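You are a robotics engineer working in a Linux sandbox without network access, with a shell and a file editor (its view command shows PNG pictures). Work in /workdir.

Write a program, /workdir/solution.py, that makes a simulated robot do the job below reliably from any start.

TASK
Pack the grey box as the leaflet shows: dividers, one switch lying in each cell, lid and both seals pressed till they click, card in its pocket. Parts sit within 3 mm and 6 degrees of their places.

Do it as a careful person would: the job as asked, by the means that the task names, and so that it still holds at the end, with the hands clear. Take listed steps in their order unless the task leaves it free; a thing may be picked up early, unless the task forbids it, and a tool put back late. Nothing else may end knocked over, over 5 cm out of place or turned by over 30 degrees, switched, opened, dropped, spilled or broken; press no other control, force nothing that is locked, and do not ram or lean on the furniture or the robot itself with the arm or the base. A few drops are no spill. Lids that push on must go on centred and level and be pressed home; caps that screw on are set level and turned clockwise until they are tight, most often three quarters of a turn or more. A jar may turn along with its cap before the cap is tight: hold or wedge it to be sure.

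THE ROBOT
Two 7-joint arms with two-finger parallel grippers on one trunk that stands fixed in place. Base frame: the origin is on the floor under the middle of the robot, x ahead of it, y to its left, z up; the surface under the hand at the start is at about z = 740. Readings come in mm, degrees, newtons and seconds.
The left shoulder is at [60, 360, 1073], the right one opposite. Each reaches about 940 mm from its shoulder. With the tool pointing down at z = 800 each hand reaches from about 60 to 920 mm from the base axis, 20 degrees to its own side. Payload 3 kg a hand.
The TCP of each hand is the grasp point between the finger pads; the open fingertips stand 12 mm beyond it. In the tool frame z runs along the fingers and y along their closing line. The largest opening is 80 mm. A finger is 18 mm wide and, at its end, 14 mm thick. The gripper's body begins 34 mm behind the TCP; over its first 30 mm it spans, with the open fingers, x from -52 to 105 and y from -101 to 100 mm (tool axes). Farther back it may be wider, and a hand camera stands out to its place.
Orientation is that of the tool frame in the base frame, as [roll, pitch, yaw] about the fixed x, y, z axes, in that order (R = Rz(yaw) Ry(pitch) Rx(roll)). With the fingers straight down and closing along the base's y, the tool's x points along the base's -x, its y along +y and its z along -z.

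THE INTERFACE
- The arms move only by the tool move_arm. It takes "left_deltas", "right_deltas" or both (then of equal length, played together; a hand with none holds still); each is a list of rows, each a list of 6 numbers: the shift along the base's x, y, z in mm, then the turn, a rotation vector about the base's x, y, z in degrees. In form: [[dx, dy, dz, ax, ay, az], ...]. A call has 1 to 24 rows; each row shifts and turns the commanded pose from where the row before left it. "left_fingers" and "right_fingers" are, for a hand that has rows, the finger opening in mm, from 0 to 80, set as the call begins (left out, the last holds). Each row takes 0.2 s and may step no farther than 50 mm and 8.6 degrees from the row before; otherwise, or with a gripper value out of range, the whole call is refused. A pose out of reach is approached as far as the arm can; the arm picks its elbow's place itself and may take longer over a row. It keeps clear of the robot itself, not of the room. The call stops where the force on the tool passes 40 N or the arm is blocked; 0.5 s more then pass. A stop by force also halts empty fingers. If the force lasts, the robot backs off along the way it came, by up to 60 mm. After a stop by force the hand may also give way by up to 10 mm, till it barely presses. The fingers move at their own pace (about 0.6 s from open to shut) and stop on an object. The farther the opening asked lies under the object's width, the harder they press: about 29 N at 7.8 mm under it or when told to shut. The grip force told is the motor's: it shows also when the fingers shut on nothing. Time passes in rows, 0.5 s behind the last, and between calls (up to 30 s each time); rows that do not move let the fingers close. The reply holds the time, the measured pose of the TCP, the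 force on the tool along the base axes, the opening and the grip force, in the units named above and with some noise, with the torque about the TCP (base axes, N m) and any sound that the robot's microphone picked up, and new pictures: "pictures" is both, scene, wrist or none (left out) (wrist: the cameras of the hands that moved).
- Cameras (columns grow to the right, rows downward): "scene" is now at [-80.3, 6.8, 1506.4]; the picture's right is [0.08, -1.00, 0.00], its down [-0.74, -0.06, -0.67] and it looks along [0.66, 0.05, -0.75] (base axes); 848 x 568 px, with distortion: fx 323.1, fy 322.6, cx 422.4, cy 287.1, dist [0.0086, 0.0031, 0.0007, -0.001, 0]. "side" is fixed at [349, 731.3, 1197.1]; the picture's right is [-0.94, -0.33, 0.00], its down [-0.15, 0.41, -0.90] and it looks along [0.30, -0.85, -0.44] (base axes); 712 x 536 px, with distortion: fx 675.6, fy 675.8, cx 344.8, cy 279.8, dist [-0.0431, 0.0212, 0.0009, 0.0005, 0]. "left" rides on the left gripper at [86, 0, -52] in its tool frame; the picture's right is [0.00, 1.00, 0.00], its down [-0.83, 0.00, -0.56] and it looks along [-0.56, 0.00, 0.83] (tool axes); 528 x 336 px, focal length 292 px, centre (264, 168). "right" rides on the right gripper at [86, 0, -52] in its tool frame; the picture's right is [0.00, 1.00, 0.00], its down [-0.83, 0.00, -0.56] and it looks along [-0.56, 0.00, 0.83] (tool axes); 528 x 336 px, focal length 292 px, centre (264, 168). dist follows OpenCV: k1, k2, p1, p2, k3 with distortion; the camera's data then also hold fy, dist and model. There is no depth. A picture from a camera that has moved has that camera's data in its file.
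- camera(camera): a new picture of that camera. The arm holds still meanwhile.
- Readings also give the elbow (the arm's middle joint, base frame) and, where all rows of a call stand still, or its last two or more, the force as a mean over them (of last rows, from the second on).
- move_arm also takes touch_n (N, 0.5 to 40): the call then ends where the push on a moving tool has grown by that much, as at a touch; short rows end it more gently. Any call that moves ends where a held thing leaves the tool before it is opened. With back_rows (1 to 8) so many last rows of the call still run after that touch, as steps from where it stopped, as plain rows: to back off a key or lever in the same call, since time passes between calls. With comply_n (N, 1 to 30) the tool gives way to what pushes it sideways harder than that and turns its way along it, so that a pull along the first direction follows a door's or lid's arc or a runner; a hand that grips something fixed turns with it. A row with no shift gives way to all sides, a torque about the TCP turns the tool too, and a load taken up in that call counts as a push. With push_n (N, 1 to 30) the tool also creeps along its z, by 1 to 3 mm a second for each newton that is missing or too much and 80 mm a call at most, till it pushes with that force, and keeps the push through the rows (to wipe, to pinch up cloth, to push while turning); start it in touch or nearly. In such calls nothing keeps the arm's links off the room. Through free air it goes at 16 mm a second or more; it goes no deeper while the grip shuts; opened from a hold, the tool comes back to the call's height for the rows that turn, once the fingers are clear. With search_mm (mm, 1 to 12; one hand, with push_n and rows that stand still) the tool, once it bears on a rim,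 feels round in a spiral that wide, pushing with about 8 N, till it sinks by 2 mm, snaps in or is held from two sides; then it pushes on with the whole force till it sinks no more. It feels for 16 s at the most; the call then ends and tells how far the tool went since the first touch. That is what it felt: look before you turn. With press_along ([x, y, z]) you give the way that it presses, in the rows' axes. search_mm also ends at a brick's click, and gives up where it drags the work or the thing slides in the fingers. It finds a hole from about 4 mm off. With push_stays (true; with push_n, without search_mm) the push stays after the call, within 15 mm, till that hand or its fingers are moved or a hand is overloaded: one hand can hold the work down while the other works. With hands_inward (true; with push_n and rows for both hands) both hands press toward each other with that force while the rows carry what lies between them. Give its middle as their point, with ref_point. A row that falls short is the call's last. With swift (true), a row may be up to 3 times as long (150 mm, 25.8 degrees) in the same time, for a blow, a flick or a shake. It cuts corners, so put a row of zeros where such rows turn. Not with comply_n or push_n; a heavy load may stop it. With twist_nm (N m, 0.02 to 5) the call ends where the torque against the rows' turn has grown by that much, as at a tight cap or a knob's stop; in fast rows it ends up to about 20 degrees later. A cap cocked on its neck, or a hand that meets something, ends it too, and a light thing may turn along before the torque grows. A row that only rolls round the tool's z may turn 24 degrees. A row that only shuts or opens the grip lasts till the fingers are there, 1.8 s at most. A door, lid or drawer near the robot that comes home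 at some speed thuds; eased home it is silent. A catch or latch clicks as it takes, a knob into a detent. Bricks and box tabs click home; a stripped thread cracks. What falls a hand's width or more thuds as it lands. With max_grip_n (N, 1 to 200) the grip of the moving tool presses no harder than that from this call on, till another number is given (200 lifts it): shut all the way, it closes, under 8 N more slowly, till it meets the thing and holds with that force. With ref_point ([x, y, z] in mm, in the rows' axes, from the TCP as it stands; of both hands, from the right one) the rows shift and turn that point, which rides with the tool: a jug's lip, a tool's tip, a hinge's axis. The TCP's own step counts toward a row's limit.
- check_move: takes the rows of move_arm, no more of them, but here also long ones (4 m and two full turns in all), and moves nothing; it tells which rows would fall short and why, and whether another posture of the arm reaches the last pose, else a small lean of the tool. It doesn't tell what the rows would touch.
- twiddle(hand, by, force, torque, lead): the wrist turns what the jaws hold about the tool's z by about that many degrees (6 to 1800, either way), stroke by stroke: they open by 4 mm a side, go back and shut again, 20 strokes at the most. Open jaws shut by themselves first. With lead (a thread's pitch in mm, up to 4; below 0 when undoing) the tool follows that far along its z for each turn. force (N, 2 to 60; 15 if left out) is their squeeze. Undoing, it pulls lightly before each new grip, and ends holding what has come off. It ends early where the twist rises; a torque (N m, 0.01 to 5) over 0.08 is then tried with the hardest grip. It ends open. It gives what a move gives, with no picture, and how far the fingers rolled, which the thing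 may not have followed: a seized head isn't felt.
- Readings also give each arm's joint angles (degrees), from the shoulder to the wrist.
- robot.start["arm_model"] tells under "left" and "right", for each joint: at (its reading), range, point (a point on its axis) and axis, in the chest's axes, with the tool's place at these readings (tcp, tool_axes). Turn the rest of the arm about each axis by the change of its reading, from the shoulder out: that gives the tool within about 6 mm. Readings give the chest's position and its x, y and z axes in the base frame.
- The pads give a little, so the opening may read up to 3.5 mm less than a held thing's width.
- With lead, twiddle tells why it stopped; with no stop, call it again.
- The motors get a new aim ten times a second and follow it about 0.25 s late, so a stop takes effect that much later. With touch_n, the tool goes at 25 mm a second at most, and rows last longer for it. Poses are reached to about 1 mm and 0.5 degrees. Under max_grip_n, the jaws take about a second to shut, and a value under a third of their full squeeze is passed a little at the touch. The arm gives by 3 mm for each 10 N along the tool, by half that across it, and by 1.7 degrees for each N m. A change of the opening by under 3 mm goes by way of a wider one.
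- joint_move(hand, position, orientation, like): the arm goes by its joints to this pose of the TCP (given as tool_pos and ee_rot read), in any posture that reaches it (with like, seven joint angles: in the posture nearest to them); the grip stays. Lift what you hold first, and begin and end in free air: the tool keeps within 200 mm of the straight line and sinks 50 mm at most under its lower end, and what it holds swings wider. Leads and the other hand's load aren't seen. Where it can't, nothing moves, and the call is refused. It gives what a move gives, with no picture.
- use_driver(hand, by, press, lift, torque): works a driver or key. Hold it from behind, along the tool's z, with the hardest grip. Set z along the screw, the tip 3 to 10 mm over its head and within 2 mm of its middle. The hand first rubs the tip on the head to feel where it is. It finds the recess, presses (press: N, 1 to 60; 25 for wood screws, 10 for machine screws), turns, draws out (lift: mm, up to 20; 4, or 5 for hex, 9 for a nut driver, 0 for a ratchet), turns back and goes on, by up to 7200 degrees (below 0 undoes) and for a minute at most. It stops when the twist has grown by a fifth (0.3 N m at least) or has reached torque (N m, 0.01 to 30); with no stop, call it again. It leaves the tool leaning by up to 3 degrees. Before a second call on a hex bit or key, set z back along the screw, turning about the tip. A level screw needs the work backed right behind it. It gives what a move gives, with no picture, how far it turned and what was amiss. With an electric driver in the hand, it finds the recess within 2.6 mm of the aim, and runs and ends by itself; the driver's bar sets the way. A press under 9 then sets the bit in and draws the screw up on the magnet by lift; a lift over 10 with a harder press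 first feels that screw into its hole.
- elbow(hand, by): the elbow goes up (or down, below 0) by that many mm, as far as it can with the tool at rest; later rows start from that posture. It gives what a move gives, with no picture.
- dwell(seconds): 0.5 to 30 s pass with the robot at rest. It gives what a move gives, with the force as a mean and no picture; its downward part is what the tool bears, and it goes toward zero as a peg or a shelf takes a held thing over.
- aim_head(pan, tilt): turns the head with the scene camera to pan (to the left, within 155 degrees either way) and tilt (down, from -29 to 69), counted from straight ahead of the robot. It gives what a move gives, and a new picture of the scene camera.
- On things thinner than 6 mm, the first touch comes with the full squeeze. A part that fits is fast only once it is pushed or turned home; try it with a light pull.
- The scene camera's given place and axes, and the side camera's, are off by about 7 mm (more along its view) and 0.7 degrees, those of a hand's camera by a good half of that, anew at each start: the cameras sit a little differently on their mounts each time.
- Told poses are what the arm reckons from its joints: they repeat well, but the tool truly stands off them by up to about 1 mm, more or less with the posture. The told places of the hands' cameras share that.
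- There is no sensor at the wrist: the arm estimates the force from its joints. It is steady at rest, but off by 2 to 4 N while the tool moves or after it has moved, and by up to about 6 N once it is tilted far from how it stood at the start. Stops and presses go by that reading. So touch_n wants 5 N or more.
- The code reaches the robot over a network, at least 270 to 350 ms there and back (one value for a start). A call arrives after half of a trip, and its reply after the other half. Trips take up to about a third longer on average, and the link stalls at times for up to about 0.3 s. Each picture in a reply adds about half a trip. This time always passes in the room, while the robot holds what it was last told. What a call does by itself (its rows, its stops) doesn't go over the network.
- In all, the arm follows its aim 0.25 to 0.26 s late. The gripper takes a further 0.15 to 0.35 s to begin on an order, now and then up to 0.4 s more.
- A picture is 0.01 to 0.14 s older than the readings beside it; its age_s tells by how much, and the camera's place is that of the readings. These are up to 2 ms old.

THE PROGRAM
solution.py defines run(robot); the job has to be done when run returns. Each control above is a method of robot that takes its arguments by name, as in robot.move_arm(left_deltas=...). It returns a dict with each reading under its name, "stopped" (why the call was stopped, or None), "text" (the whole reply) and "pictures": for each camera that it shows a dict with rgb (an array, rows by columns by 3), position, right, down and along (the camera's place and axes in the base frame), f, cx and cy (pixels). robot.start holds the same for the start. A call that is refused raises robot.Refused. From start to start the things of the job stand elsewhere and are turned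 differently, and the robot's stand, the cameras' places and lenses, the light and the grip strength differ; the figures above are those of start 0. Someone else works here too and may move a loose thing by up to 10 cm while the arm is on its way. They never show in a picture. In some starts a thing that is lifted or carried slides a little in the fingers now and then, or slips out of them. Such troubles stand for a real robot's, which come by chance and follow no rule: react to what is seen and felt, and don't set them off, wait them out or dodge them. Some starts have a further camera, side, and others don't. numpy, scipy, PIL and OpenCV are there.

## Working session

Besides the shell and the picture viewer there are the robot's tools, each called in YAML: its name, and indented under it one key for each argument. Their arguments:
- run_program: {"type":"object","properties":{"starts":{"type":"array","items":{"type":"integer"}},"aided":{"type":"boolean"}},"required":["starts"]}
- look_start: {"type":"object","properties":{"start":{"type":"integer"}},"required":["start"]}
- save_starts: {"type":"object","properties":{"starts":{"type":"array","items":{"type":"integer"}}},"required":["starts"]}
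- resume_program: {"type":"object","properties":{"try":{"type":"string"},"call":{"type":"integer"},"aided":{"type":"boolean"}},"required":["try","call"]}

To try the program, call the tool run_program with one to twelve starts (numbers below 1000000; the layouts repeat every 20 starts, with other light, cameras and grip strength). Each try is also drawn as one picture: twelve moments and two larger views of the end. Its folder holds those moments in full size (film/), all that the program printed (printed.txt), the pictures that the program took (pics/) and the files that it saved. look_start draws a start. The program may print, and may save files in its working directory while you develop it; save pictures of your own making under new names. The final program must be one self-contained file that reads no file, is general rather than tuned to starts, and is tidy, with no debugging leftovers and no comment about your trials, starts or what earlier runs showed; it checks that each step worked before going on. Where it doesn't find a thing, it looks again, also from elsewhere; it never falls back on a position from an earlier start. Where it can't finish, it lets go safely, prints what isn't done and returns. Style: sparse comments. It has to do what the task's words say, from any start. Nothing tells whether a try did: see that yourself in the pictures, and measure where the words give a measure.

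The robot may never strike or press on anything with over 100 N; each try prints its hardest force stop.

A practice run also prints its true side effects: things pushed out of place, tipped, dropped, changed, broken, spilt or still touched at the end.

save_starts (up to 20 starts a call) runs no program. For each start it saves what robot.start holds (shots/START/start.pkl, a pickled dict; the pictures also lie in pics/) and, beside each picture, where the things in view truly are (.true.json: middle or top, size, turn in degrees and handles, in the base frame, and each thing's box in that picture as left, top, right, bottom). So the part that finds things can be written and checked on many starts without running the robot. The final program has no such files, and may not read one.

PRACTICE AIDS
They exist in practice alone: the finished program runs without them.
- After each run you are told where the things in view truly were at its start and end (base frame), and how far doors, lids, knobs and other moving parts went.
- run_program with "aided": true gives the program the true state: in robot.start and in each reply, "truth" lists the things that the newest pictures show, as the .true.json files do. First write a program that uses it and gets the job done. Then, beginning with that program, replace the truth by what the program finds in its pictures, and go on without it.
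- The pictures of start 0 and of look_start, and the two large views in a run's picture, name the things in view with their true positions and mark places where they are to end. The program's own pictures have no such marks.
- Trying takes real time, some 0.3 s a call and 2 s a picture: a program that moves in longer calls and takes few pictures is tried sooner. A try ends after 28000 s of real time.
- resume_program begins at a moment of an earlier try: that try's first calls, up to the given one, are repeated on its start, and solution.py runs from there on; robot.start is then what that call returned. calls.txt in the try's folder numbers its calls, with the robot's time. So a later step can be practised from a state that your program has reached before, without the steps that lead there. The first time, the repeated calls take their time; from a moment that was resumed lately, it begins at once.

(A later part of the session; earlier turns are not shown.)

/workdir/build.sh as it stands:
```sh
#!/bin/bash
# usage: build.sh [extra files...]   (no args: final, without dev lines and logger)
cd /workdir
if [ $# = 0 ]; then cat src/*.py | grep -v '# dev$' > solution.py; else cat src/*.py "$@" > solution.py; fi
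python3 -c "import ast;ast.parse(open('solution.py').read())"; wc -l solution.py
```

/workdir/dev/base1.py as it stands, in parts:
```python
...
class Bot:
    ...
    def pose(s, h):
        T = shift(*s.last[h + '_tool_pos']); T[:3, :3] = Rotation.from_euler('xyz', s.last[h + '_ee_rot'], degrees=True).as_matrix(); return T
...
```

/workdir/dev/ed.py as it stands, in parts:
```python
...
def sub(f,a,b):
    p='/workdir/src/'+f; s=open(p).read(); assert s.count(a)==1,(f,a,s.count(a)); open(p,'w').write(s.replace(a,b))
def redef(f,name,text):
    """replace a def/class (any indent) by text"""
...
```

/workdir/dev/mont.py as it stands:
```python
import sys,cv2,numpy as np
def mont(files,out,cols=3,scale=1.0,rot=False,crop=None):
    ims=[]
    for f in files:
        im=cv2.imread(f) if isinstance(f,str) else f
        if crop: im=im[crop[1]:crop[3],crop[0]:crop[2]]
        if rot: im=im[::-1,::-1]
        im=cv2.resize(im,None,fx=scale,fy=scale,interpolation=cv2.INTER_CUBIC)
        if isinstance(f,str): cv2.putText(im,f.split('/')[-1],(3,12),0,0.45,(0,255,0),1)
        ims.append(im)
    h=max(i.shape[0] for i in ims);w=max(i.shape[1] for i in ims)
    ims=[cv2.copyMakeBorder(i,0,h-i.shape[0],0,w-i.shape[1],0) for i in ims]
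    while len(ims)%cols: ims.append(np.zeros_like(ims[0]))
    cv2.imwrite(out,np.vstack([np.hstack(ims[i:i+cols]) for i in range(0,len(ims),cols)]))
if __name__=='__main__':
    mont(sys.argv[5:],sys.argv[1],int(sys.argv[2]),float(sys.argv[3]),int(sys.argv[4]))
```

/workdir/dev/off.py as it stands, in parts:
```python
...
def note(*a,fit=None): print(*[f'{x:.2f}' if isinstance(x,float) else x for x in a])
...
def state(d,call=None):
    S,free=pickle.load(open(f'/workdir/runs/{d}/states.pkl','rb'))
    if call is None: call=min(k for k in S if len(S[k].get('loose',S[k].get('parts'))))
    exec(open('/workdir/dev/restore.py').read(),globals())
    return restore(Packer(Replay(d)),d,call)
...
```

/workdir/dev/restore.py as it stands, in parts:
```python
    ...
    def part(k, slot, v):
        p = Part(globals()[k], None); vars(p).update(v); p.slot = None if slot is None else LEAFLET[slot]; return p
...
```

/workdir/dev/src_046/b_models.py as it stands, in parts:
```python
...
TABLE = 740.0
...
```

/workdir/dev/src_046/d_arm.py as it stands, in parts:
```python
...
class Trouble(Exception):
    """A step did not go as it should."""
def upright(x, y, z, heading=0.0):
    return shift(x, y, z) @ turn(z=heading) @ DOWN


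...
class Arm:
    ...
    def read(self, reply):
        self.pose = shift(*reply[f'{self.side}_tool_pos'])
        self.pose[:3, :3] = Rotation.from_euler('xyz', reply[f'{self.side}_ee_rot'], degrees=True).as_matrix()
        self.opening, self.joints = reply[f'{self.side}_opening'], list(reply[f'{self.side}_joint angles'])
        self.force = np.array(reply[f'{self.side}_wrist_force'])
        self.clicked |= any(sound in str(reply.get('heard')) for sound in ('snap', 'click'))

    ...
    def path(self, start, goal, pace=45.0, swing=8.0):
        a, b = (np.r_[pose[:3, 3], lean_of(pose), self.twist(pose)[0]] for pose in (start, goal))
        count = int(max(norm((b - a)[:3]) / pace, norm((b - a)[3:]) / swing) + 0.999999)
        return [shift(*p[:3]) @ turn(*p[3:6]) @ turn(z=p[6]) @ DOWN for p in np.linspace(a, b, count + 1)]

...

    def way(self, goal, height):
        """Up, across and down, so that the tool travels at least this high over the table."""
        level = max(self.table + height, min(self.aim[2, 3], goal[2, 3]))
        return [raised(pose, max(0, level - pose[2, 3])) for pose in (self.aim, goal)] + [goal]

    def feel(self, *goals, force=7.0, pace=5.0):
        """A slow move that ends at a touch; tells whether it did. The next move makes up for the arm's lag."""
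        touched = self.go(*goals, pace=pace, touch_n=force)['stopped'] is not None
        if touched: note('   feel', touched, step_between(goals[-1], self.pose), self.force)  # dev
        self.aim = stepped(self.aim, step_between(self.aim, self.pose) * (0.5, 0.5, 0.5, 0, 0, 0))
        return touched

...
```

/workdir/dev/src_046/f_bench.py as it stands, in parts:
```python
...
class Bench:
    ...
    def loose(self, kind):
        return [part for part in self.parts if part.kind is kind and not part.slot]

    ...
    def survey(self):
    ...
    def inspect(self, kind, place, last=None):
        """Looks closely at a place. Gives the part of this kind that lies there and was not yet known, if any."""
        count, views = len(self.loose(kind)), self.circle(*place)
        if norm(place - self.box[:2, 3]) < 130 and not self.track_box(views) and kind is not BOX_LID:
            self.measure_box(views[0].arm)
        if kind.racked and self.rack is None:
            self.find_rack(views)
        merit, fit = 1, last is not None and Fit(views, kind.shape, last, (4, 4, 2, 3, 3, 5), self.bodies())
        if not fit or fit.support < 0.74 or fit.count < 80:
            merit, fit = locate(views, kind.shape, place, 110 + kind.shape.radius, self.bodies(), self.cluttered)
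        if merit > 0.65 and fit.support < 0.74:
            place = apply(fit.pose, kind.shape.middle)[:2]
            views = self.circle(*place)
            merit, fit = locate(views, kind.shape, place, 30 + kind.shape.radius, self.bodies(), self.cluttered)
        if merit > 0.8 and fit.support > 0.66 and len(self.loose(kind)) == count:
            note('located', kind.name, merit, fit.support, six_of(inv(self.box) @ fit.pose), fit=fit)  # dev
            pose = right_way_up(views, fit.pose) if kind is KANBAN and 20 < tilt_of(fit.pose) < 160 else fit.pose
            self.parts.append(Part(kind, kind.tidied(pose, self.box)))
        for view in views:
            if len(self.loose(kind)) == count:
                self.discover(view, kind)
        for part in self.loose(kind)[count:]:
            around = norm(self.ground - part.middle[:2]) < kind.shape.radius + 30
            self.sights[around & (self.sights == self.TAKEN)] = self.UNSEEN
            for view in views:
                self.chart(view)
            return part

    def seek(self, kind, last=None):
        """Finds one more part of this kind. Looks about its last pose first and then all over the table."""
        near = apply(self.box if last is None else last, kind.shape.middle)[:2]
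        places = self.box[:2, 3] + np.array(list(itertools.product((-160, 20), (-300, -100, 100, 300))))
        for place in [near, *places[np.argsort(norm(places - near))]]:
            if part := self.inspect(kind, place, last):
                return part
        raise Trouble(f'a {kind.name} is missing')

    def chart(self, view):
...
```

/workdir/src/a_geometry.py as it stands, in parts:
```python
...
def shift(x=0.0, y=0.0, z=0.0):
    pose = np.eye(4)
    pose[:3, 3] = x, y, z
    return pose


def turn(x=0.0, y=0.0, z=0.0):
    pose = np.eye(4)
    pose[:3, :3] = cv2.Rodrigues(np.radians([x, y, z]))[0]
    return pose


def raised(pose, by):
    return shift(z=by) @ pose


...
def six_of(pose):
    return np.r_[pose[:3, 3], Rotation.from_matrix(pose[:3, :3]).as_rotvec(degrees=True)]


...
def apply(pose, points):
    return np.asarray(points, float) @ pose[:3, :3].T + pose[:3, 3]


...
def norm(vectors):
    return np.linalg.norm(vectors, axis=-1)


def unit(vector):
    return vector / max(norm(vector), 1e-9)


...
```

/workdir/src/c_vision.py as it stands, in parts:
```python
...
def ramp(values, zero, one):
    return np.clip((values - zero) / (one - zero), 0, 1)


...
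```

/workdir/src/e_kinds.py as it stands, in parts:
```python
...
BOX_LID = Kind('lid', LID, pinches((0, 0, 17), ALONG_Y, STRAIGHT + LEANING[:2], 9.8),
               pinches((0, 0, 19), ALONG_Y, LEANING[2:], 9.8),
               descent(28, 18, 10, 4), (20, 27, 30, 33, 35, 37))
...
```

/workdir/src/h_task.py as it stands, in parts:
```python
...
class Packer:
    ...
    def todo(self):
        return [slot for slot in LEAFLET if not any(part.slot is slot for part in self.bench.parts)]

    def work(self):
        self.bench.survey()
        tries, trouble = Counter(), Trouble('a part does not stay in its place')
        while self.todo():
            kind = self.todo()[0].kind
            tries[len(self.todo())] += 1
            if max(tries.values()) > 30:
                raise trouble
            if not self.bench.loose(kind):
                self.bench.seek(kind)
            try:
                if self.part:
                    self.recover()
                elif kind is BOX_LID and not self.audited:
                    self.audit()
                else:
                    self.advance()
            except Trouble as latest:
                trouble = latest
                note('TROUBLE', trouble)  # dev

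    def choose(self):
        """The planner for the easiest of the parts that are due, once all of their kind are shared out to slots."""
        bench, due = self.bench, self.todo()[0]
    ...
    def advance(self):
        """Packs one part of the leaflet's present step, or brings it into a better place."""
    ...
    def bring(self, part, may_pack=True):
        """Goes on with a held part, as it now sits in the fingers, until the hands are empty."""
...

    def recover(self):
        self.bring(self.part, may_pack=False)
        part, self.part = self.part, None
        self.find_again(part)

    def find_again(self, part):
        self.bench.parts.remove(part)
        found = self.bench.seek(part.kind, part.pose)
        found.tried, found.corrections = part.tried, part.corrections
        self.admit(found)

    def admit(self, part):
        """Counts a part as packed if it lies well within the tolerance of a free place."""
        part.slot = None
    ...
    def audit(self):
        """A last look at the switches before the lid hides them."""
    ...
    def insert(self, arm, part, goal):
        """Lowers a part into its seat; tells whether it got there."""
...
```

```bash
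cd /workdir && cat src/c_vision.py
```

```text
# ---------------------------------------------------------------- seeing

def ramp(values, zero, one):
    return np.clip((values - zero) / (one - zero), 0, 1)


def paints_of(rgb):
    """How much each pixel looks like each paint, from 0 to 1."""
    rgb = cv2.GaussianBlur(rgb, (0, 0), 0.7)
    logs = np.log(rgb + 8)
    green, blue = logs[..., 1] - logs[..., 0], logs[..., 2] - logs[..., 0]
    light = rgb.mean(2)
    table = ramp(blue, 0.3, 0.45) * ramp(blue - green, -0.08, 0)
    bright = (table > 0.9) & (light > 0.5 * np.median(light))
    shade = light / (cv2.medianBlur(np.uint8(light), 81) + 1.0)
    light /= np.median(light[bright] if bright.mean() > 0.05 else light)
    plain = ramp(abs(blue), 0.42, 0.27) * ramp(abs(green), 0.3, 0.2)
    return {'blue': table * ramp(light, 0.35, 0.5),
            'black': ramp(light, 0.6, 0.4) * np.float32(0.7 + 0.3 * ramp(shade, 0.8, 0.5)),
            'white': plain * ramp(light, 0.6, 1.1),
            'pale': plain * ramp(light, 0.6, 1.1),
            'grey': plain * ramp(light, 0.2, 0.35) * ramp(light, 1.7, 1.3),
            'yellow': ramp(blue - green, -0.25, -0.45) * ramp(abs(green + 0.25), 0.35, 0.25),
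            'red': ramp(green, -0.35, -0.55) * ramp(blue, -0.3, -0.5) * ramp(blue - green, -0.5, -0.3),
            'pink': ramp(green, -0.12, -0.27) * ramp(blue - green, -0.06, 0.03) * ramp(blue, -0.75, -0.55)}


def sample(image, pixels, outside=0.0, how=cv2.INTER_LINEAR):
    return cv2.remap(image, pixels.astype(np.float32), None, how, borderValue=outside)


class View:
    """A picture of a hand's camera."""

    def __init__(self, arm, picture):
        self.arm, self.opening = arm, arm.opening
        self.focal, self.centre = picture['f'], np.array([picture['cx'], picture['cy']]) - 0.5
        axes = Rotation.from_matrix(np.c_[picture['right'], picture['down'], picture['along']]).as_matrix()
        self.tool = arm.pose.copy()
        self.tool[:3, :3] = axes @ MOUNT[:3, :3].T
        rgb = picture['rgb'].astype(np.float32)
        self.size = np.array(rgb.shape[1::-1])
        self.colours = cv2.GaussianBlur(cv2.cvtColor(rgb, cv2.COLOR_RGB2YCrCb), (0, 0), 0.6)
        self.paints = paints_of(rgb)
        pinkness = cv2.GaussianBlur(rgb @ np.float32([0.5, -1, 0.5]), (0, 0), 0.8).clip(0)
        self.unprinted = np.dstack([cv2.morphologyEx(pinkness, cv2.MORPH_CLOSE, np.ones((9, 9)))] * 3)
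        self.fingers = (finger_shape(self.opening), self.tool)

    @property
    def camera(self):
        return self.tool @ self.arm.mount

    @property
    def eye(self):
        return self.camera[:3, 3]

    @property
    def field(self):
        """The middle and the radius of the patch of table that the picture shows well."""
        return self.onto(apply(self.camera, (0, 0, 100)), TABLE), 1.1 * (self.eye[2] - TABLE)

    def lens(self, points):
        return points[..., :2] / np.maximum(points[..., 2:], 1) * self.focal + self.centre

    def project(self, points):
        return self.lens(apply(inv(self.camera), points))

    def onto(self, points, height):
        """Where the lines of sight through the points meet a level plane."""
        rays = points - self.eye
        return self.eye + rays * (height - self.eye[2]) / np.minimum(rays[..., 2:], -1)

    def blobs(self, paint, height):
        """Where the largest patches of a paint would be, were they at this height."""
        _, _, stats, middles = cv2.connectedComponentsWithStats(np.uint8(self.paints[paint] > 0.5))
        rays = [np.r_[middles[k] - self.centre, self.focal] for k in np.argsort(-stats[:, 4])[1:4] if stats[k, 4] > 60]
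        return [self.onto(apply(self.camera, ray), height) for ray in rays]

    def shows(self, points, border=4):
        pixels = self.project(points)
        return ((pixels > border) & (pixels < self.size - border)).all(-1)

    def covered(self, bodies, grow=7):
        mask = np.zeros(self.size[::-1], np.uint8)
        for shape, pose in bodies:
            for solid in shape.solids:
                fill(mask, self.project(apply(pose, solid.corners)), 1)
        return cv2.dilate(mask, np.ones((grow, grow))) > 0


def fill(image, points, value):
    cv2.fillConvexPoly(image, cv2.convexHull(np.int32(np.clip(points, -4000, 4000) * 8)), value, shift=3)


def matches(view, shape, poses, radius, blinds):
    """Slides the painted outline of a shape over the picture. Gives (score, pose) for the best places."""
    middle = apply(poses[0], shape.middle)
    cell = max(shape.radius / 22, radius / 150)
    outlines = []
    for pose in poses:
        solids = sorted(shape.solids, key=lambda s: -norm(apply(pose, s.corners.mean(0)) - view.eye))
        outlines.append([(s.paint, (view.onto(apply(pose, s.corners), middle[2]) - middle)[:, :2] / cell) for s in solids])
    half = min(int(max(abs(points).max() for outline in outlines for _, points in outline)), 60) + 5
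    span = int(radius / cell) + 1
    ticks = np.arange(-half - span, half + span + 1) * cell
    pixels = view.project(middle + np.dstack([*np.meshgrid(ticks, ticks), np.zeros((len(ticks),) * 2)]))
    hidden = view.covered([view.fingers, *blinds], 3)
    names = sorted({s.paint for s in shape.solids})
    seen = [sample(np.where(hidden, 0.3, view.paints[name]), pixels, 0.3) for name in names]
    scores = []
    for outline in outlines:
        labels = np.zeros((2 * half + 1,) * 2, np.uint8)
        for paint, points in outline:
            fill(labels, points + half, names.index(paint) + 1)
        around = cv2.dilate(labels, np.ones((7, 7))) > 0
        score = 0
        for label, image in enumerate(seen, 1):
            inside, outside = labels == label, around & (labels != label)
            weights = np.float32(inside / max(inside.sum(), 1) - outside / max(outside.sum(), 1))
            score = score + cv2.matchTemplate(image, weights, cv2.TM_CCORR) / len(names)
        scores.append(score)
    best, which = np.max(scores, 0), np.argmax(scores, 0)
    found = []
    while len(found) < 14 and best.max() > 0.25:
        row, column = np.unravel_index(best.argmax(), best.shape)
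        found.append((best.max(), shift((column - span) * cell, (row - span) * cell) @ poses[which[row, column]]))
        cv2.circle(best, (int(column), int(row)), int(shape.radius / cell), 0, -1)
    return found


def search(view, shape, rest, near, radius, blinds=()):
    """Places within radius of near where the picture looks like the shape, resting on the table as given."""
    def turned(place, step):
        spin = [0] if shape is SEAL and abs(rest[2, 2]) > 0.99 else np.arange(0, 360, step)
        centred = shift(*-apply(rest, shape.middle)[:2]) @ rest
        return [shift(place[0], place[1], view.arm.table) @ turn(z=yaw) @ centred for yaw in spin]

    found = []
    for _, rough in matches(view, shape, turned(near, 15), radius, blinds):
        found += matches(view, shape, turned(apply(rough, shape.middle), 5), shape.radius / 3, blinds)[:1]
    return sorted(found, key=lambda entry: -entry[0])


class Outline:
    """The samples on a shape's edges that show in a view."""

    def __init__(self, view, shape, pose, blinds):
        index = shape.edges_from(apply(inv(pose), view.eye))
        index = index[view.shows(apply(pose, shape.point[index]))]
        for blind, place in blinds:
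            local = inv(place)
            index = index[blind.hides(apply(local @ pose, shape.point[index]), apply(local, view.eye), 0.8) <= 0]
        self.view, self.points = view, shape.point[index]
        self.image = view.unprinted if shape is CARD else view.colours
        self.pixels = view.project(apply(pose, self.points))
        along = view.project(apply(pose, self.points + 0.1 * shape.tangent[index])) - self.pixels
        self.along = along / np.maximum(norm(along), 1e-9)[:, None]
        self.across = self.along[:, ::-1] * (1, -1)

    def drift(self, in_camera):
        """How far the edges would move, in pixels, were the shape at this pose in the camera's frame."""
        return np.sum((self.view.lens(apply(in_camera, self.points)) - self.pixels) * self.across, 1)

    def colours(self, steps):
        lines = self.pixels[:, None] + self.across[:, None] * steps[:, None]
        return sum(sample(self.image, np.clip(lines + self.along[:, None] * k, 2, self.view.size - 3),
                          how=cv2.INTER_CUBIC) for k in (-1, 0, 1)) / 3


class Fit:
    """Moves a shape until its edges lie on those in the views.

    spread is how far the pose may be off, as shifts and turns in the axes of frame.
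    support is the share of the shape's visible edges that the pictures bear out.
    """

    def __init__(self, views, shape, pose, spread, blinds=(), frame=None, on_fingers=False):
        self.shape = shape
        self.sights = [(view, blinds if on_fingers else [view.fingers, *blinds]) for view in views]
        frame = shift(*apply(pose, shape.middle)) if frame is None else frame
        self.moved = lambda x: frame @ nudge(x) @ inv(frame) @ pose
        self.spread, self.x = np.array(spread, float), np.zeros(6)
        self.pose, self.support = pose, 0.0
        dice = np.random.default_rng(0)
        for scale in (1, 0.25, 0, 0, 0):
            if not self.trace():
                return
            self.x += self.leap(dice, scale) if scale else self.polish()
            self.pose = self.moved(self.x)
        if self.trace():
            self.snap()
            self.support = float(np.mean(self.weight * ramp(abs(self.offset), 1.6, 0.8)))

    @property
    def evidence(self):
        return self.count * (self.support - 0.35)

    def trace(self):
        outlines = [Outline(view, self.shape, self.pose, blinds) for view, blinds in self.sights]
        self.outlines = [outline for outline in outlines if len(outline.points)]
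        self.count = sum(len(outline.points) for outline in outlines)
        if self.count < 12:
            return False
        poses = [self.moved(self.x + step) for step in np.eye(6) * 0.01]
        self.rates = np.hstack([[o.drift(inv(o.view.camera) @ pose) for pose in poses] for o in self.outlines]).T / 0.01
        return True

    def profiles(self, reach):
        """The contrast across each edge in half-pixel steps, and the same with only its peaks left."""
        steps = np.arange(-2 * reach - 1, 2 * reach + 2) / 2
        colours = np.vstack([outline.colours(steps) for outline in self.outlines])
        contrast = norm(colours[:, 2:] - colours[:, :-2])
        peaks = (contrast >= np.roll(contrast, 1, 1)) & (contrast > np.roll(contrast, -1, 1))
        peaks[:, [0, -1]] = False
        return steps[1:-1], contrast, contrast * peaks

    def leap(self, dice, scale):
        """The best of many random steps, narrowed down in rounds."""
        reach = int(np.clip(1.5 * scale * np.max(abs(self.rates) @ self.spread), 4, 60))
        peaks = ramp(self.profiles(reach)[2], 3, 14)
        ranges = 3 * np.linalg.svd(self.rates * self.spread, compute_uv=False) / np.sqrt(self.count)
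        best = np.zeros((12, 6))
        for width in scale * np.array([1, 0.4, 0.15]):
            tries = np.vstack([best, np.repeat(best, 120, 0) + dice.uniform(-1.5, 1.5, (1440, 6)) * self.spread * width])
            blur = max(1.2, 1.3 * np.max((np.cumprod(ranges * width) / 1000) ** (1 / np.arange(1, 7))))
            strength = np.minimum(gaussian_filter1d(peaks, blur, axis=1) * blur * 2.5, 1)
            columns = np.clip(np.int32(2 * (tries @ self.rates.T + reach) + 0.5), 0, 4 * reach)
            score = strength[np.arange(self.count), columns].mean(1)
            best = tries[np.argsort(0.004 * norm((self.x + tries) / self.spread) ** 2 - score)[:12]]
        return best[0]

    def snap(self):
        steps, contrast, peaks = self.profiles(3)
        best = np.clip(np.argmax(np.minimum(peaks, 14) * np.exp(-steps ** 2 / 4), 1), 1, len(steps) - 2)
        before, at, after = (contrast[np.arange(self.count), best + k] for k in (-1, 0, 1))
        self.offset = steps[best] + np.clip((before - after) / np.minimum(before - 2 * at + after, -1e-6), -1, 1) / 4
        self.weight = ramp(peaks[np.arange(self.count), best], 2.5, 7)

    def polish(self):
        self.snap()
        step = np.zeros(6)
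        for _ in range(4):
            trust = self.weight / (1 + ((self.offset - self.rates @ step) / 0.5) ** 2) * min(2, 150 / self.count)
            weighted = self.rates.T * trust
            step = np.linalg.solve(weighted @ self.rates + np.diag(self.spread ** -2),
                                   weighted @ self.offset - self.x / self.spread ** 2)
        return step

    def misses(self, mount, pose):
        """How far the matched edges would be off, in pixels, with this camera mount and this pose."""
        drift = np.concatenate([o.drift(inv(o.view.tool @ mount) @ pose) for o in self.outlines])
        return self.weight * (drift - self.offset)


def calibrate(arm, views, fits):
    """Finds how the camera sits on the hand from views of the box and the fingers. Gives the box's pose.

    Only the fingers tell how the camera is turned about the tool's axis.
    """
    start = shift(*fits[0].pose[:2, 3], TABLE) @ turn(z=yaw_of(fits[0].pose))

    def misses(x, marks):
        mount, box = MOUNT @ nudge(x[:6]), start @ shift(*x[6:9]) @ turn(z=x[9])
        pixels = np.concatenate([fit.misses(mount, box) for fit in fits]
                                + [m.misses(mount, view.tool) for m, view in zip(marks, views) if m.support > 0.6])
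        freedom = 1 if any(m.support > 0.6 for m in marks) else 0.05
        spread = (3, 3, 6, 0.3, 0.3, 0.3, 50, 50, freedom, 50, 0.25 * freedom)
        return np.r_[np.sign(pixels) * np.sqrt(np.log1p(pixels ** 2)), np.r_[x, MOUNT[2, :3] @ x[3:6]] / spread]

    x = least_squares(misses, np.zeros(10), args=([],)).x
    arm.mount = MOUNT @ nudge(x[:6])
    marks = [Fit([v], finger_marks(v.opening), v.tool, (0.7, 0.7, 3, 0.1, 0.1, 0.3), on_fingers=True) for v in views]
    note('marks', [(round(m.support, 2), m.x[:3]) for m in marks])  # dev
    x = least_squares(misses, x, args=(marks,)).x
    arm.mount, arm.table = MOUNT @ nudge(x[:6]), TABLE + x[8]
    return start @ shift(*x[6:9]) @ turn(z=x[9])


def right_way_up(views, pose):
    """The card's pose with the barcode, which looks the same all along its height, near the foot."""
    def roughness(way):
        pixels = [view.project(apply(way, band)) for view in views]
        return sum(sample(view.colours, seen)[..., 0].std(1).mean() for view, seen in zip(views, pixels))

    band = np.array([[(x, 0, z) for z in np.arange(9, 18)] for x in np.arange(-26, 27)])
    return min(pose, pose @ shift(z=50) @ turn(y=180), key=roughness)


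class Clues:
    """What a view shows beyond the things that are known."""

    def __init__(self, view, bodies, clutter):
        self.view, self.bodies = view, bodies
        rays = np.dstack([*np.meshgrid(*map(np.arange, view.size)), np.full(view.size[::-1], view.focal)]) - (*view.centre, 0)
        ground = view.onto(apply(view.camera, rays), TABLE)
        self.clutter, self.cover = clutter(ground), np.zeros(view.size[::-1], np.float32)
        known_edges = np.zeros((8, *view.size[::-1]), np.uint8)
        for shape, pose in [view.fingers, *bodies]:
            mask = view.covered([(shape, pose)])
            behind = shape.hides(apply(inv(pose), ground[mask]), apply(inv(pose), view.eye), 0.5)
            self.cover[mask] = np.maximum(self.cover[mask], behind * (view.eye[2] - TABLE))
            outline = Outline(view, shape, pose, [body for body in bodies if body[1] is not pose])
            known_edges[(self.slant(outline.along), *np.int32(outline.pixels + 0.5).T[::-1])] = 1
        image = cv2.GaussianBlur(np.dstack([20 * np.sqrt(view.colours[..., 0] + 5), view.colours[..., 1:]]), (0, 0), 0.6)
        dx, dy = (cv2.Sobel(image, -1, *order) for order in ((1, 0), (0, 1)))
        edges = cv2.Canny(np.int16(dx), np.int16(dy), 14, 28, L2gradient=True) > 0
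        slants = np.arctan2(-2 * np.sum(dx * dy, 2), np.sum(dy * dy - dx * dx, 2)) * 4 / np.pi
        fresh = [edges & (abs(wrap(slants - k, 8)) < 0.9) & (cv2.dilate(known_edges[k], np.ones((4, 4))) == 0) for k in range(8)]
        self.gaps = np.array([cv2.distanceTransform(np.uint8(~mask), cv2.DIST_L2, 3) for mask in fresh])

    @staticmethod
    def slant(along):
        return np.int32(np.arctan2(along[..., 1], along[..., 0]) * 8 / np.pi + 8.5) % 8

    def votes(self, paints, voxels):
        """For each paint and voxel, how much the view speaks for (up to 1) or against (down to -2) a thing there."""
        view = self.view
        alike = view.covered([(shape, pose) for shape, pose in self.bodies if shape.solids[0].paint in paints])
        on_box = view.covered([(shape, pose) for shape, pose in self.bodies if shape is BOX], 3)
        shade = view.colours[..., 0] / np.median(np.r_[view.colours[on_box, 0], 1])
        unlike_box = {'black': np.interp(shade, (0.3, 0.6, 1, 1.6), (1, 0.1, -0.3, -1)),
                      'white': np.interp(shade, (0.5, 0.8, 1.3, 1.9), (-1, -0.2, 0, 1))}
        pixels = view.project(voxels).reshape(len(voxels), -1, 2)
        shown = voxels[..., 2] > TABLE - 2 + sample(self.cover, pixels, 1000, cv2.INTER_NEAREST).reshape(voxels.shape[:3])
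        shaded = 0.9 * view.paints['grey'] * (paints[-1] in ('white', 'pale'))
        total = np.minimum(shaded + sum(view.paints[paint] for paint in paints), 1)
        maps = [np.min([3 * (0.4 * view.paints[paint] + 0.6 * total) - 2, ~self.clutter * (1 - 0.7 * alike),
                        np.where(on_box, unlike_box.get(paint, 1), 1)], 0) for paint in paints]
        return np.array([sample(np.float32(image), pixels).reshape(shown.shape) * shown for image in maps]) - 0.1 * ~shown

    def edge_score(self, shape, turns, middles, reach):
        """For each pose, how well the shape's edges lie within reach, in pixels, of unexplained ones."""
        view, (ways, shown) = self.view, shape.aspects
        index = shown[np.argmax(np.einsum('nij,ni->nj', turns, view.eye - middles) @ ways.T, 1)]
        axes = np.float32(turns.swapaxes(1, 2) @ view.camera[:3, :3])
        points = np.float32(shape.point - shape.middle)[index] @ axes + np.float32(apply(inv(view.camera), middles))[:, None]
        tangents = np.float32(shape.tangent)[index] @ axes
        column, row = np.moveaxis(np.int32(view.lens(points) + 0.5).clip(0, view.size - 1), -1, 0)
        gaps = self.gaps[self.slant(tangents * points[..., 2:] - points * tangents[..., 2:]), row, column]
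        hidden = points @ view.camera[2, :3] + view.eye[2] < TABLE - 3 + self.cover[row, column]
        return np.where(hidden, 0.35, ramp(gaps, reach, 0.5)).mean(1)


def evolve(score, turns, middles, spread, dice, wanted):
    """Improves many poses by random steps that shrink. Gives the best that differ, each with its score."""
    scores = score(turns, middles, 0.3)
    for count, scale in zip(np.int32(wanted * np.geomspace(40, 3, 20)), np.geomspace(0.3, 0.03, 20)):
        order = np.argsort(-scores)
        niches = np.c_[1.5 * turns.reshape(-1, 9), middles / spread[0]][order].round()
        best = order[np.sort(np.unique(niches, axis=0, return_index=True)[1])[:count]]
        steps = (dice.normal(size=(len(best), 30, 6)) * spread * scale * np.linspace(0, 1, 30)[:, None]).reshape(-1, 6)
        turns = Rotation.from_rotvec(steps[:, 3:]).as_matrix() @ turns[best.repeat(30)]
        middles = middles[best.repeat(30)] + steps[:, :3]
        scores = score(turns, middles, scale)
        best = scores.reshape(-1, 30).argmax(1) + 30 * np.arange(len(best))
        turns, middles, scores = turns[best], middles[best], scores[best]
    found = []
    for k in np.argsort(-scores):
        pose = shift(*middles[k])
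        pose[:3, :3] = turns[k]
        if all(norm(step_between(pose, other)) > 15 for _, other in found):
            found.append((scores[k], pose))
    return found[:wanted]


def locate(views, shape, near, radius, bodies, clutter):
    """Looks for a shape that may lie any way up, also on or against other things. Gives a merit and a fit."""
    cell = max(1.8, shape.radius / 35)
    corner = np.array([near[0] - radius, near[1] - radius, TABLE - cell])
    size = np.int32(np.array([2 * radius, 2 * radius, 70 + shape.radius / 2]) / cell)
    voxels = corner + cell * np.moveaxis(np.indices(size), 0, -1)
    dice, clues = np.random.default_rng(0), [Clues(view, bodies, clutter) for view in views]
    points, paints = shape.filling(dice, 120)
    names, layer = np.unique(paints, return_inverse=True)
    field = np.mean([clue.votes(names, voxels) for clue in clues], axis=0)
    for body, pose in bodies:
        local = apply(inv(pose), voxels)
        within = np.all((local > body.corners.min(0)) & (local < body.corners.max(0)), -1)
        within[within] = body.clearance(local[within]) < -0.5
        field[:, within] = -2
    field[:, [0, -1]] = field[:, :, [0, -1]] = field[..., [0, -1]] = -1
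    odds = field.max(0).clip(0).ravel() ** 4
    if not odds.any():
        return 0, None

    def paint_score(turns, middles):
        index = np.int32((middles[:, None] + (points - shape.middle) @ turns.swapaxes(1, 2) - corner) / cell + 0.5)
        return field[(layer, *np.moveaxis(index.clip(0, size - 1), -1, 0))].mean(1)

    def score(turns, middles, scale):
        reach = 1.5 + 0.6 * scale * shape.radius
        return paint_score(turns, middles) / 2 + np.mean([clue.edge_score(shape, turns, middles, reach) for clue in clues], 0)

    def checked(centred):
        fit = Fit(views, shape, centred @ shift(*-shape.middle), (2, 2, 2, 6, 6, 6), bodies)
        fit = Fit(views, shape, fit.pose, (1, 1, 1, 3, 3, 3), bodies)
        return fit.support + paint_score(fit.pose[None, :3, :3], apply(fit.pose, [shape.middle]))[0] / 2, fit

    spun = Rotation.from_euler('z', dice.uniform(0, 7, (4000, 1))).as_matrix()
    tumbled = Rotation.from_quat(dice.normal(size=(60000, 4))).as_matrix()
    found = []
    for turns, tilts in [(spun @ rest, 0) for rest in shape.rests()] + [(tumbled, 1)]:
        middles = dice.choice(voxels.reshape(-1, 3), len(turns), p=odds / odds.sum())
        middles -= np.einsum('nij,nj->ni', turns, dice.choice(points, len(turns)) - shape.middle)
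        if not tilts:
            middles[:, 2] = TABLE + 3 - np.min(turns[0, 2] @ (shape.corners - shape.middle).T)
        spread = np.r_[shape.radius / 2.5 * np.array([1, 1, max(tilts, 0.3)]), tilts, tilts, 1]
        found += evolve(score, turns, middles, spread, dice, 20 if tilts else 2)
    found = [checked(pose) for _, pose in sorted(found, key=lambda entry: -entry[0])[:12]]
    fit = max(found, key=lambda entry: entry[0])[1]
    found += [checked(fit.pose @ shift(*shape.middle) @ turn(*half)) for half in 180 * np.eye(3)]
    note('locate', [(round(float(m), 2), round(f.support, 2), f.count) for m, f in sorted(found, key=lambda e: -e[0])[:4]])  # dev
    return max(found, key=lambda entry: entry[0])
```

```bash
cd /workdir && cat dev/logger.py dev/sab.py dev/p1.py; cat dev/s.sh dev/n.sh 2>/dev/null; ls; ls dev | head -100 | tr '\n' ' '
```

```text
# ---- development only
import pickle, time, traceback
np.set_printoptions(precision=2, suppress=True, linewidth=220)
MAXCALLS = 900; LOG = []; FITS = []; NOTES = []
def note(*a, fit=None):
    NOTES.append(f'{len(LOG) - 1} ' + ' '.join(f'{x:.2f}' if isinstance(x, (float, np.floating)) else str(x) for x in a))
    if fit is not None:
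        name = [k for k, v in globals().items() if v is fit.shape] or ['BOX'] * (a[0] == 'box')
        for view, _ in fit.sights: FITS.append((view.call, name[0] if name else None, fit.pose, view.arm.mount, NOTES[-1]))
_vinit = View.__init__
def _vi(self, arm, picture):
    _vinit(self, arm, picture); self.call = len(LOG) - 1
View.__init__ = _vi
STATES = {}; _P = []
_pinit = Packer.__init__
def _pi(self, robot): _pinit(self, robot); _P.append(self)
Packer.__init__ = _pi
def _name(x): return [k for k, v in globals().items() if v is x and k.isupper()][0]
def _index(L, x): return next((i for i, y in enumerate(L) if y is x), None)
def _snapshot():
    if _P:
        P = _P[0]; b = P.bench
        STATES[len(LOG) - 1] = dict(box=b.box, rack=b.rack, arms=[(a.mount, a.table, a.aim) for a in P.arms], loads=[_index(b.parts, a.load) for a in P.arms], part=_index(b.parts, P.part), slot=_index(LEAFLET, P.slot),
            parts=[(_name(p.kind), _index(LEAFLET, p.slot), {k: v for k, v in vars(p).items() if k not in ('kind', 'shape', 'slot', 'tried')}) for p in b.parts])
class Logged:
    def __init__(self, robot):
        self._r = robot; self.start = robot.start; self.Refused = robot.Refused
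        self._keep('start', {}, robot.start)
    def _keep(self, name, kw, out):
        o = dict(out)
        o['pictures'] = {k: {**v, 'rgb': cv2.imencode('.png', v['rgb'])[1]} for k, v in (out.get('pictures') or {}).items()}
        LOG.append((name, kw, o))
        extra = {k: v for k, v in out.items() if (k not in self.start or k == 'heard') and k != 'truth' and 'mean force' not in k and 'joints allow' not in k and 'stopped in' not in k and 'so far' not in k}
        if name != 'check_move' and (extra or out.get('stopped')): note('   !!', (out.get('stopped') or '').replace('the force on the tool changed by as much as was asked; the commanded pose now lies on the row\'s line, as far along as the tool got', 'touch'), extra or '')
    def __getattr__(self, name):
        def call(**kw):
            _snapshot()
            if len(LOG) > MAXCALLS or len(LOG) - max([int(n.split()[0]) for n in NOTES if 'DONE' in n or 'SABOTAGE' in n] + [0]) > 230: raise _Enough()
            out = getattr(self._r, name)(**kw); self._keep(name, kw, out); return out
        return call
class _Enough(BaseException): pass
_run = _full_run = run
def run(robot):
    t = time.process_time()
    try:
        _run(Logged(robot))
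    except _Enough:
        pass
    except Exception:
        print(traceback.format_exc()[-700:])
    finally:
        _snapshot(); pickle.dump((STATES, _P and cv2.imencode('.png', _P[0].bench.sights)[1]), open('states.pkl', 'wb'))
        pickle.dump((LOG, FITS), open('log.pkl', 'wb')); open('notes.txt', 'w').write('\n'.join(NOTES) + '\n')
        print('; '.join(n[:60] for n in NOTES if 'TROUBLE' in n).replace('TROUBLE ', '')[:500])
        print('cpu %.0f s, calls %d' % (time.process_time() - t, len(LOG)))


# ---- development only: drops parts to practise the recoveries
_carry = Packer.carry; _S = {}
def _dropping(self, arm, part, pose):
    if not _S:
        _S['dice'] = np.random.default_rng(int(abs(sum(LOG[0][2]['pictures']['scene']['position'])) * 100) + SEED); _S['left'] = dict(DROPS)
    dice = _S['dice']; name = part.kind.name
    to_box = norm((pose - self.bench.box)[:2, 3]) < 125 and pose[2, 3] < TABLE + 90
    if _S['left'].get(name) and to_box and norm(step_between(arm.aim, pose @ part.grasp)[:3]) > 40 and dice.random() < CHANCE.get(name, 1):
        _S['left'][name] -= 1
        way = self.bench.route(arm, pose @ part.grasp)
        poses = [p for a, b in zip([arm.aim] + way, way) for p in arm.path(a, b, 30)[1:]]
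        near = [k for k, p in enumerate(poses) if norm((p - poses[-1])[:2, 3]) < NEAR]
        k = max(1, dice.choice(near)); swing = turn(y=dice.uniform(-20, 20))
        arm.go(*poses[:k], pace=30); arm.go(raised(arm.aim, 4) @ swing)
        note('SABOTAGE', name, six_of(inv(self.bench.box) @ part.pose)[:3])
        arm.load = None
        arm.go(*[raised(p, 4) @ swing for p in poses[k:k + 3]], pace=30, fingers=arm.opening + 8, rest=2)
        arm.load = part
        arm.go(raised(arm.aim, 15)); arm.grip(0)
    return _carry(self, arm, part, pose)
Packer.carry = _dropping
SEED = 1; NEAR = 70; MAXCALLS = 1100
DROPS = {'switch': 4, 'seal': 2, 'card': 2}; CHANCE = {'switch': 0.5}
#!/bin/bash
# s.sh RUN [FROM TO] : short story of a run
cd /workdir; awk -v a=${2:-0} -v b=${3:-9999} '$1>=a && $1<=b' runs/$1/notes.txt | grep 'PLAN\|TROUBLE\|located\|SABOT\|SWUNG\|MOVE [sh]\|ADMIT' | sed 's/  */ /g; s/\(\.[0-9]\)[0-9]/\1/g; s/\[ /[/g' | cut -c1-110 | head -${4:-45}
#!/bin/bash
awk -v a=$2 -v b=$3 '$1>=a && $1<=b' /workdir/runs/$1/notes.txt | grep -v 'hand): touch\| box [01]\.' | sed 's/  */ /g; s/; the commanded.*//' | cut -c1-140
build.sh
dev
pics
runs
shots
solution.py
src
start0
base0.py base1.py c_vision_047.py cal.py cam.py col.py creep.py e1.py ed.py fitbox.py fresh.py geo.py held.py k1.py kick.py l2.py l3.py l4.py l5.py layouts.py lidlog.py loc.py logger.py lost.py m2.py m3.py m4.py mont.py n.sh off.py p1.py restore.py resume.py s.sh sab.py score.py show.py slips.py src_023 src_031 src_039 src_046 surveys.py t.py t1.py t15.py t2.py t3.py t4.py tr.py trk.py x1.py x2.py x3.py x4.py x5.py x6.py x7.py x8.py x9.py x_survey.py zoom.py 
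```

```bash
cd /workdir && ls runs | tail -8; dev/n.sh 047_start15 120 135 | head -30; dev/n.sh 047_start15 300 315 | head -30; cat dev/off.py | head -60; cat dev/ed.py
```

```text
046_start7
046_start8
046_start9
047_start14
047_start15
047_start17
047_start18
047_start19
120 track switch 0.88 157 [ 1.18 -1.13 0.32 -0.04 0.05 0.03]
124 grip 7.00 [0. 0.4 0.6]
126 MOVE pack 2.70 left [64.33 28.25 4. 0. 0. 0. ]
128 SABOTAGE switch [23.61 38.26 71.52]
131 TROUBLE a part slipped out of the fingers
132 !! {'left hand out of reach, approached as far as the arm can': 'row 4 (row 4: the arm is stretched; short by 11.0 mm and 0.0 degrees)'}
132 TROUBLE the left arm fell short
132 PLAN switch pack 4.71 left [761.07 248.21 74.43] [64.33 28.25 0. ] hold 7.40 0.00 0.00
134 track switch 0.89 156 [ 0.28 0.92 -0.09 -0.05 -0.06 -0.29]
300 box 3.00 0.84 1027 [ 0.13 -0.04 0.03 -0.02 -0. -0.52]
301 held switch 0.75 130 [ 0.1 -0.05 0. 0.02 0.1 0.04] 7.00
303 feel True [-0.98 0.44 5.07 0.18 -0.31 0.18] [-0.8 -0.8 0.4]
303 gap 45.07
305 box 3.00 0.84 1030 [ 0.05 -0.01 -0.09 -0.02 0. 0.02]
307 SABOTAGE switch [37.41 10.61 82.69]
310 TROUBLE a part slipped out of the fingers
311 !! {'left hand out of reach, approached as far as the arm can': 'row 3 (row 3: the arm is stretched; short by 10.0 mm and 0.0 degrees)'}
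311 TROUBLE the left arm fell short
312 !! {'left hand out of reach, approached as far as the arm can': 'row 1 (row 1: the arm is stretched; short by 13.0 mm and 0.0 degrees)'}
313 !! {'left hand out of reach, approached as far as the arm can': 'row 1 (row 1: the arm is stretched; short by 25.0 mm and 0.0 degrees)'}
import sys,glob,pickle,json,time; sys.path.insert(0,'/workdir/dev')
for f in sorted(glob.glob('/workdir/src/*.py')): exec(compile(open(f).read(),f,'exec'))
from mont import mont
np.set_printoptions(precision=2,suppress=True,linewidth=200)
def truth(s): return json.load(open(f'/workdir/shots/{s%20}/pics/000_scene.true.json'))['things']
def tpose(s,name):
    return [shift(*t['centre'][:2],t['foot_top_z'][0])@turn(z=t['yaw'])@shift(0,6*('grey' in name)) for t in truth(s) if name in t['name']]
class R: pass
def loadrun(d):
    LOG,FITS=pickle.load(open(f'/workdir/runs/{d}/log.pkl','rb'))
    r=R(); r.start=LOG[0][2]; arms={s:Arm(r,s) for s in('left','right')}; views={}
    class Lazy(dict):
        def __missing__(self,i):
            o=LOG[i][2]; s=[k for k in o['pictures'] if k in arms][0]; p=o['pictures'][s]; arms[s].read(o)
            rgb=cv2.imdecode(p['rgb'],1); v=View(arms[s],{**p,'rgb':rgb}); v.rgb=rgb; v.call=i; self[i]=v; return v
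    idx=[i for i,(n,k,o) in enumerate(LOG) if i and o['pictures']]
    return LOG,FITS,arms,Lazy(),idx
def draw(v,objs,k=1,crop=None,txt=''):
    im=cv2.resize(v.rgb[:,:,::-1],None,fx=k,fy=k,interpolation=cv2.INTER_CUBIC)
    for sh,T in objs:
        idx=sh.edges_from(apply(inv(T),v.eye));P=apply(T,sh.point[idx])
        for u in (v.project(P)+.5)*k-.5:
            if abs(u).max()<5000: cv2.circle(im,(int(round(u[0]*4)),int(round(u[1]*4))),2,(0,255,0),-1,cv2.LINE_AA,2)
    if crop: im=im[crop[1]*k:crop[3]*k,crop[0]*k:crop[2]*k].copy()
    cv2.putText(im,f'{v.call} {txt}',(3,12),0,0.45,(255,0,255),1)
    return im
def note(*a,fit=None): print(*[f'{x:.2f}' if isinstance(x,float) else x for x in a])
class End(BaseException): pass
class Replay:
    class Refused(Exception): pass
    def __init__(s,d,upto=10**9):
        s.LOG=pickle.load(open(f'/workdir/runs/{d}/log.pkl','rb'))[0]; s.i=0; s.upto=min(upto,len(s.LOG)-1); s.start=s.dec(0); global RP; RP=s; s.views={}
    def dec(s,i):
        o=dict(s.LOG[i][2]); o['pictures']={k:{**p,'rgb':cv2.imdecode(p['rgb'],1)} for k,p in o['pictures'].items()}; return o
    def __getattr__(s,name):
        def call(**kw):
            if s.i<s.upto and name=='check_move' and s.LOG[s.i+1][0]!=name: return {}
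            s.i+=1
            while s.i<=s.upto and s.LOG[s.i][0]=='check_move'!=name: s.i+=1
            if s.i>s.upto or s.LOG[s.i][0]!=name: raise End()
            return s.dec(s.i)
        return call
RP=None
_vinit=View.__init__
def _vi(self,arm,picture):
    _vinit(self,arm,picture); self.rgb=picture['rgb']
    if RP: self.call=RP.i; RP.views[RP.i]=self
View.__init__=_vi
def replay(d,upto=10**9,quiet=True):
    global note
    n=note
    if quiet: note=lambda *a,**k:None
    r=Replay(d,upto); P=Packer(r)
    try: P.work()
    except End: pass
    except Exception as e: print('replay ended',repr(e))
    note=n
    return P,r.views
def state(d,call=None):
    S,free=pickle.load(open(f'/workdir/runs/{d}/states.pkl','rb'))
import re
def sub(f,a,b):
    p='/workdir/src/'+f; s=open(p).read(); assert s.count(a)==1,(f,a,s.count(a)); open(p,'w').write(s.replace(a,b))
def redef(f,name,text):
    """replace a def/class (any indent) by text"""
    p='/workdir/src/'+f; L=open(p).read().split('\n')
    I=[i for i,l in enumerate(L) if re.match(r'\s*(def|class) '+name+r'\b',l)]; assert len(I)==1,(name,I)
    i=I[0]; ind=len(L[i])-len(L[i].lstrip()); j=i+1
    while j<len(L) and (not L[j].strip() or len(L[j])-len(L[j].lstrip())>ind): j+=1
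    while not L[j-1].strip(): j-=1
    new=text.strip('\n').split('\n') if text.strip() else []
    if not new:
        while not L[i-1].strip(): i-=1
    open(p,'w').write('\n'.join(L[:i]+new+L[j:]))
```

```bash
cd /workdir/dev && cp -r ../src src_047 && cat > /tmp/e.py <<'EOF'
import sys; sys.path.insert(0,'/workdir/dev')
from ed import *
sub('f_bench.py', "if merit > 0.65 and fit.support < 0.74:", "if 0.62 < merit < 0.85:")
sub('f_bench.py', "if merit > 0.8 and fit.support > 0.66 and", "if merit > 0.77 and fit.support > 0.68 and")
redef('f_bench.py', 'seek', '''
    def seek(self, kind, last=None):
        """Gives one more part of this kind, if any is found about its last pose or else anywhere on the table."""
        near = apply(self.box if last is None else last, kind.shape.middle)[:2]
        places = self.box[:2, 3] + np.array(list(itertools.product((-160, 20), (-300, -100, 100, 300))))
        for place in [near, *places[np.argsort(norm(places - near))]]:
            if part := self.inspect(kind, place, last):
                return part
''')
redef('d_arm.py', 'way', '''
    def way(self, goal, height):
        """Up, across and down, so that the tool travels at least this high over the table."""
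        def top(pose):
            above = raised(pose, max(0, level - pose[2, 3]))
            excess = max(0, self.stretch(above) - max(self.stretch(pose), 690))
            return shift(*1.2 * excess * unit((self.shoulder - pose[:3, 3])[:2])) @ above

        level = max(self.table + height, min(self.aim[2, 3], goal[2, 3]))
        return [top(self.aim), top(goal), goal]
''')
redef('d_arm.py', 'strain', '''
    def stretch(self, pose):
        """How far the wrist is from the shoulder."""
        axis = pose[:3, 2]
        flange = pose[:3, 3] - 207 * axis - self.shoulder
        along = flange @ axis
        return np.hypot(along, norm(flange - along * axis) - 88)

    def strain(self, pose):
        """A cost that grows toward the ends of the arm's reach and of the wrist's turn."""
        stretch, twist = self.stretch(pose), self.twist(pose)[1]
        if not 240 < stretch < 716 or twist > 157:
            return np.inf
        nearness = np.array([ramp(stretch, 630, 716), ramp(stretch, 350, 240), ramp(twist, 100, 157)])
        return nearness ** 2 @ (7, 4, 3) + stretch / 500
''')
redef('h_task.py', 'work', '''
    def work(self):
        self.bench.survey()
        tries, trouble = Counter(), Trouble('a part does not stay in its place')
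        while self.todo() and tries[len(self.todo())] < 30:
            kind = self.todo()[0].kind
            tries[len(self.todo())] += 1
            try:
                if self.part:
                    self.recover()
                elif not self.bench.loose(kind) and not self.bench.seek(kind):
                    trouble = Trouble(f'a {kind.name} is missing')
                    break
                elif kind is BOX_LID and not self.audited:
                    self.audit()
                else:
                    self.advance()
            except Trouble as latest:
                trouble = latest
                note('TROUBLE', trouble)  # dev
        if self.todo():
            raise trouble
''')
redef('h_task.py', 'recover', '''
    def recover(self):
        self.bring(self.part, may_pack=False)
        self.find_again(self.part)
''')
redef('h_task.py', 'find_again', '''
    def find_again(self, part):
        self.part, self.bench.parts = part, [other for other in self.bench.parts if other is not part]
        found, self.part = self.bench.seek(part.kind, part.pose), None
        if found:
            found.tried, found.corrections = part.tried, part.corrections
            self.admit(found)
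''')
EOF
python3 /tmp/e.py; cat > /tmp/t.py <<'EOF'
exec(open('/workdir/dev/off.py').read())
for c in (131,310):
    P=state('047_start15',c)
    P=P[0] if isinstance(P,tuple) else P
    a=P.arms[0]; place=upright(500,560,TABLE+270)
    print(six_of(a.aim),a.stretch(a.aim),[ (p[:3,3],round(a.stretch(p))) for p in a.way(place,260)], a.stretch(raised(a.aim,1000-a.aim[2,3])))
EOF
python3 /tmp/t.py; sed -n 58,80p off.py
```

```text
[ 642.64 -115.36  835.52 -118.09 -119.4    -1.95] 708.6869861762782 [(array([ 628.6 , -103.91, 1000.55]), 706), (array([ 500.,  560., 1010.]), 421), (array([ 500.,  560., 1010.]), 421)] 723.6742298024599
[ 643.41 -115.22  849.55 -116.56 -119.08   -3.02] 713.765706090558 [(array([ 629.14, -103.6 , 1000.55]), 711), (array([ 500.,  560., 1010.]), 421), (array([ 500.,  560., 1010.]), 421)] 728.9930740969809
    return P,r.views
def state(d,call=None):
    S,free=pickle.load(open(f'/workdir/runs/{d}/states.pkl','rb'))
    if call is None: call=min(k for k in S if len(S[k].get('loose',S[k].get('parts'))))
    exec(open('/workdir/dev/restore.py').read(),globals())
    return restore(Packer(Replay(d)),d,call)
def hmap(b):
    h=b.heights(); return cv2.applyColorMap(np.uint8(np.clip(h.T[::-1,::-1]*3.,0,255)),cv2.COLORMAP_JET)
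class Loose(Replay):
    """only pictures are replayed in order"""
    def __getattr__(s,name):
        def call(**kw):
            if name=='check_move': return {}
            if kw.get('pictures'):
                s.i+=1
                while not s.LOG[s.i][2]['pictures']: s.i+=1
            return {**s.dec(s.i),'stopped':None}
        return call
```

```bash
cd /workdir && ./build.sh dev/logger.py
```

```text
1818 solution.py
```

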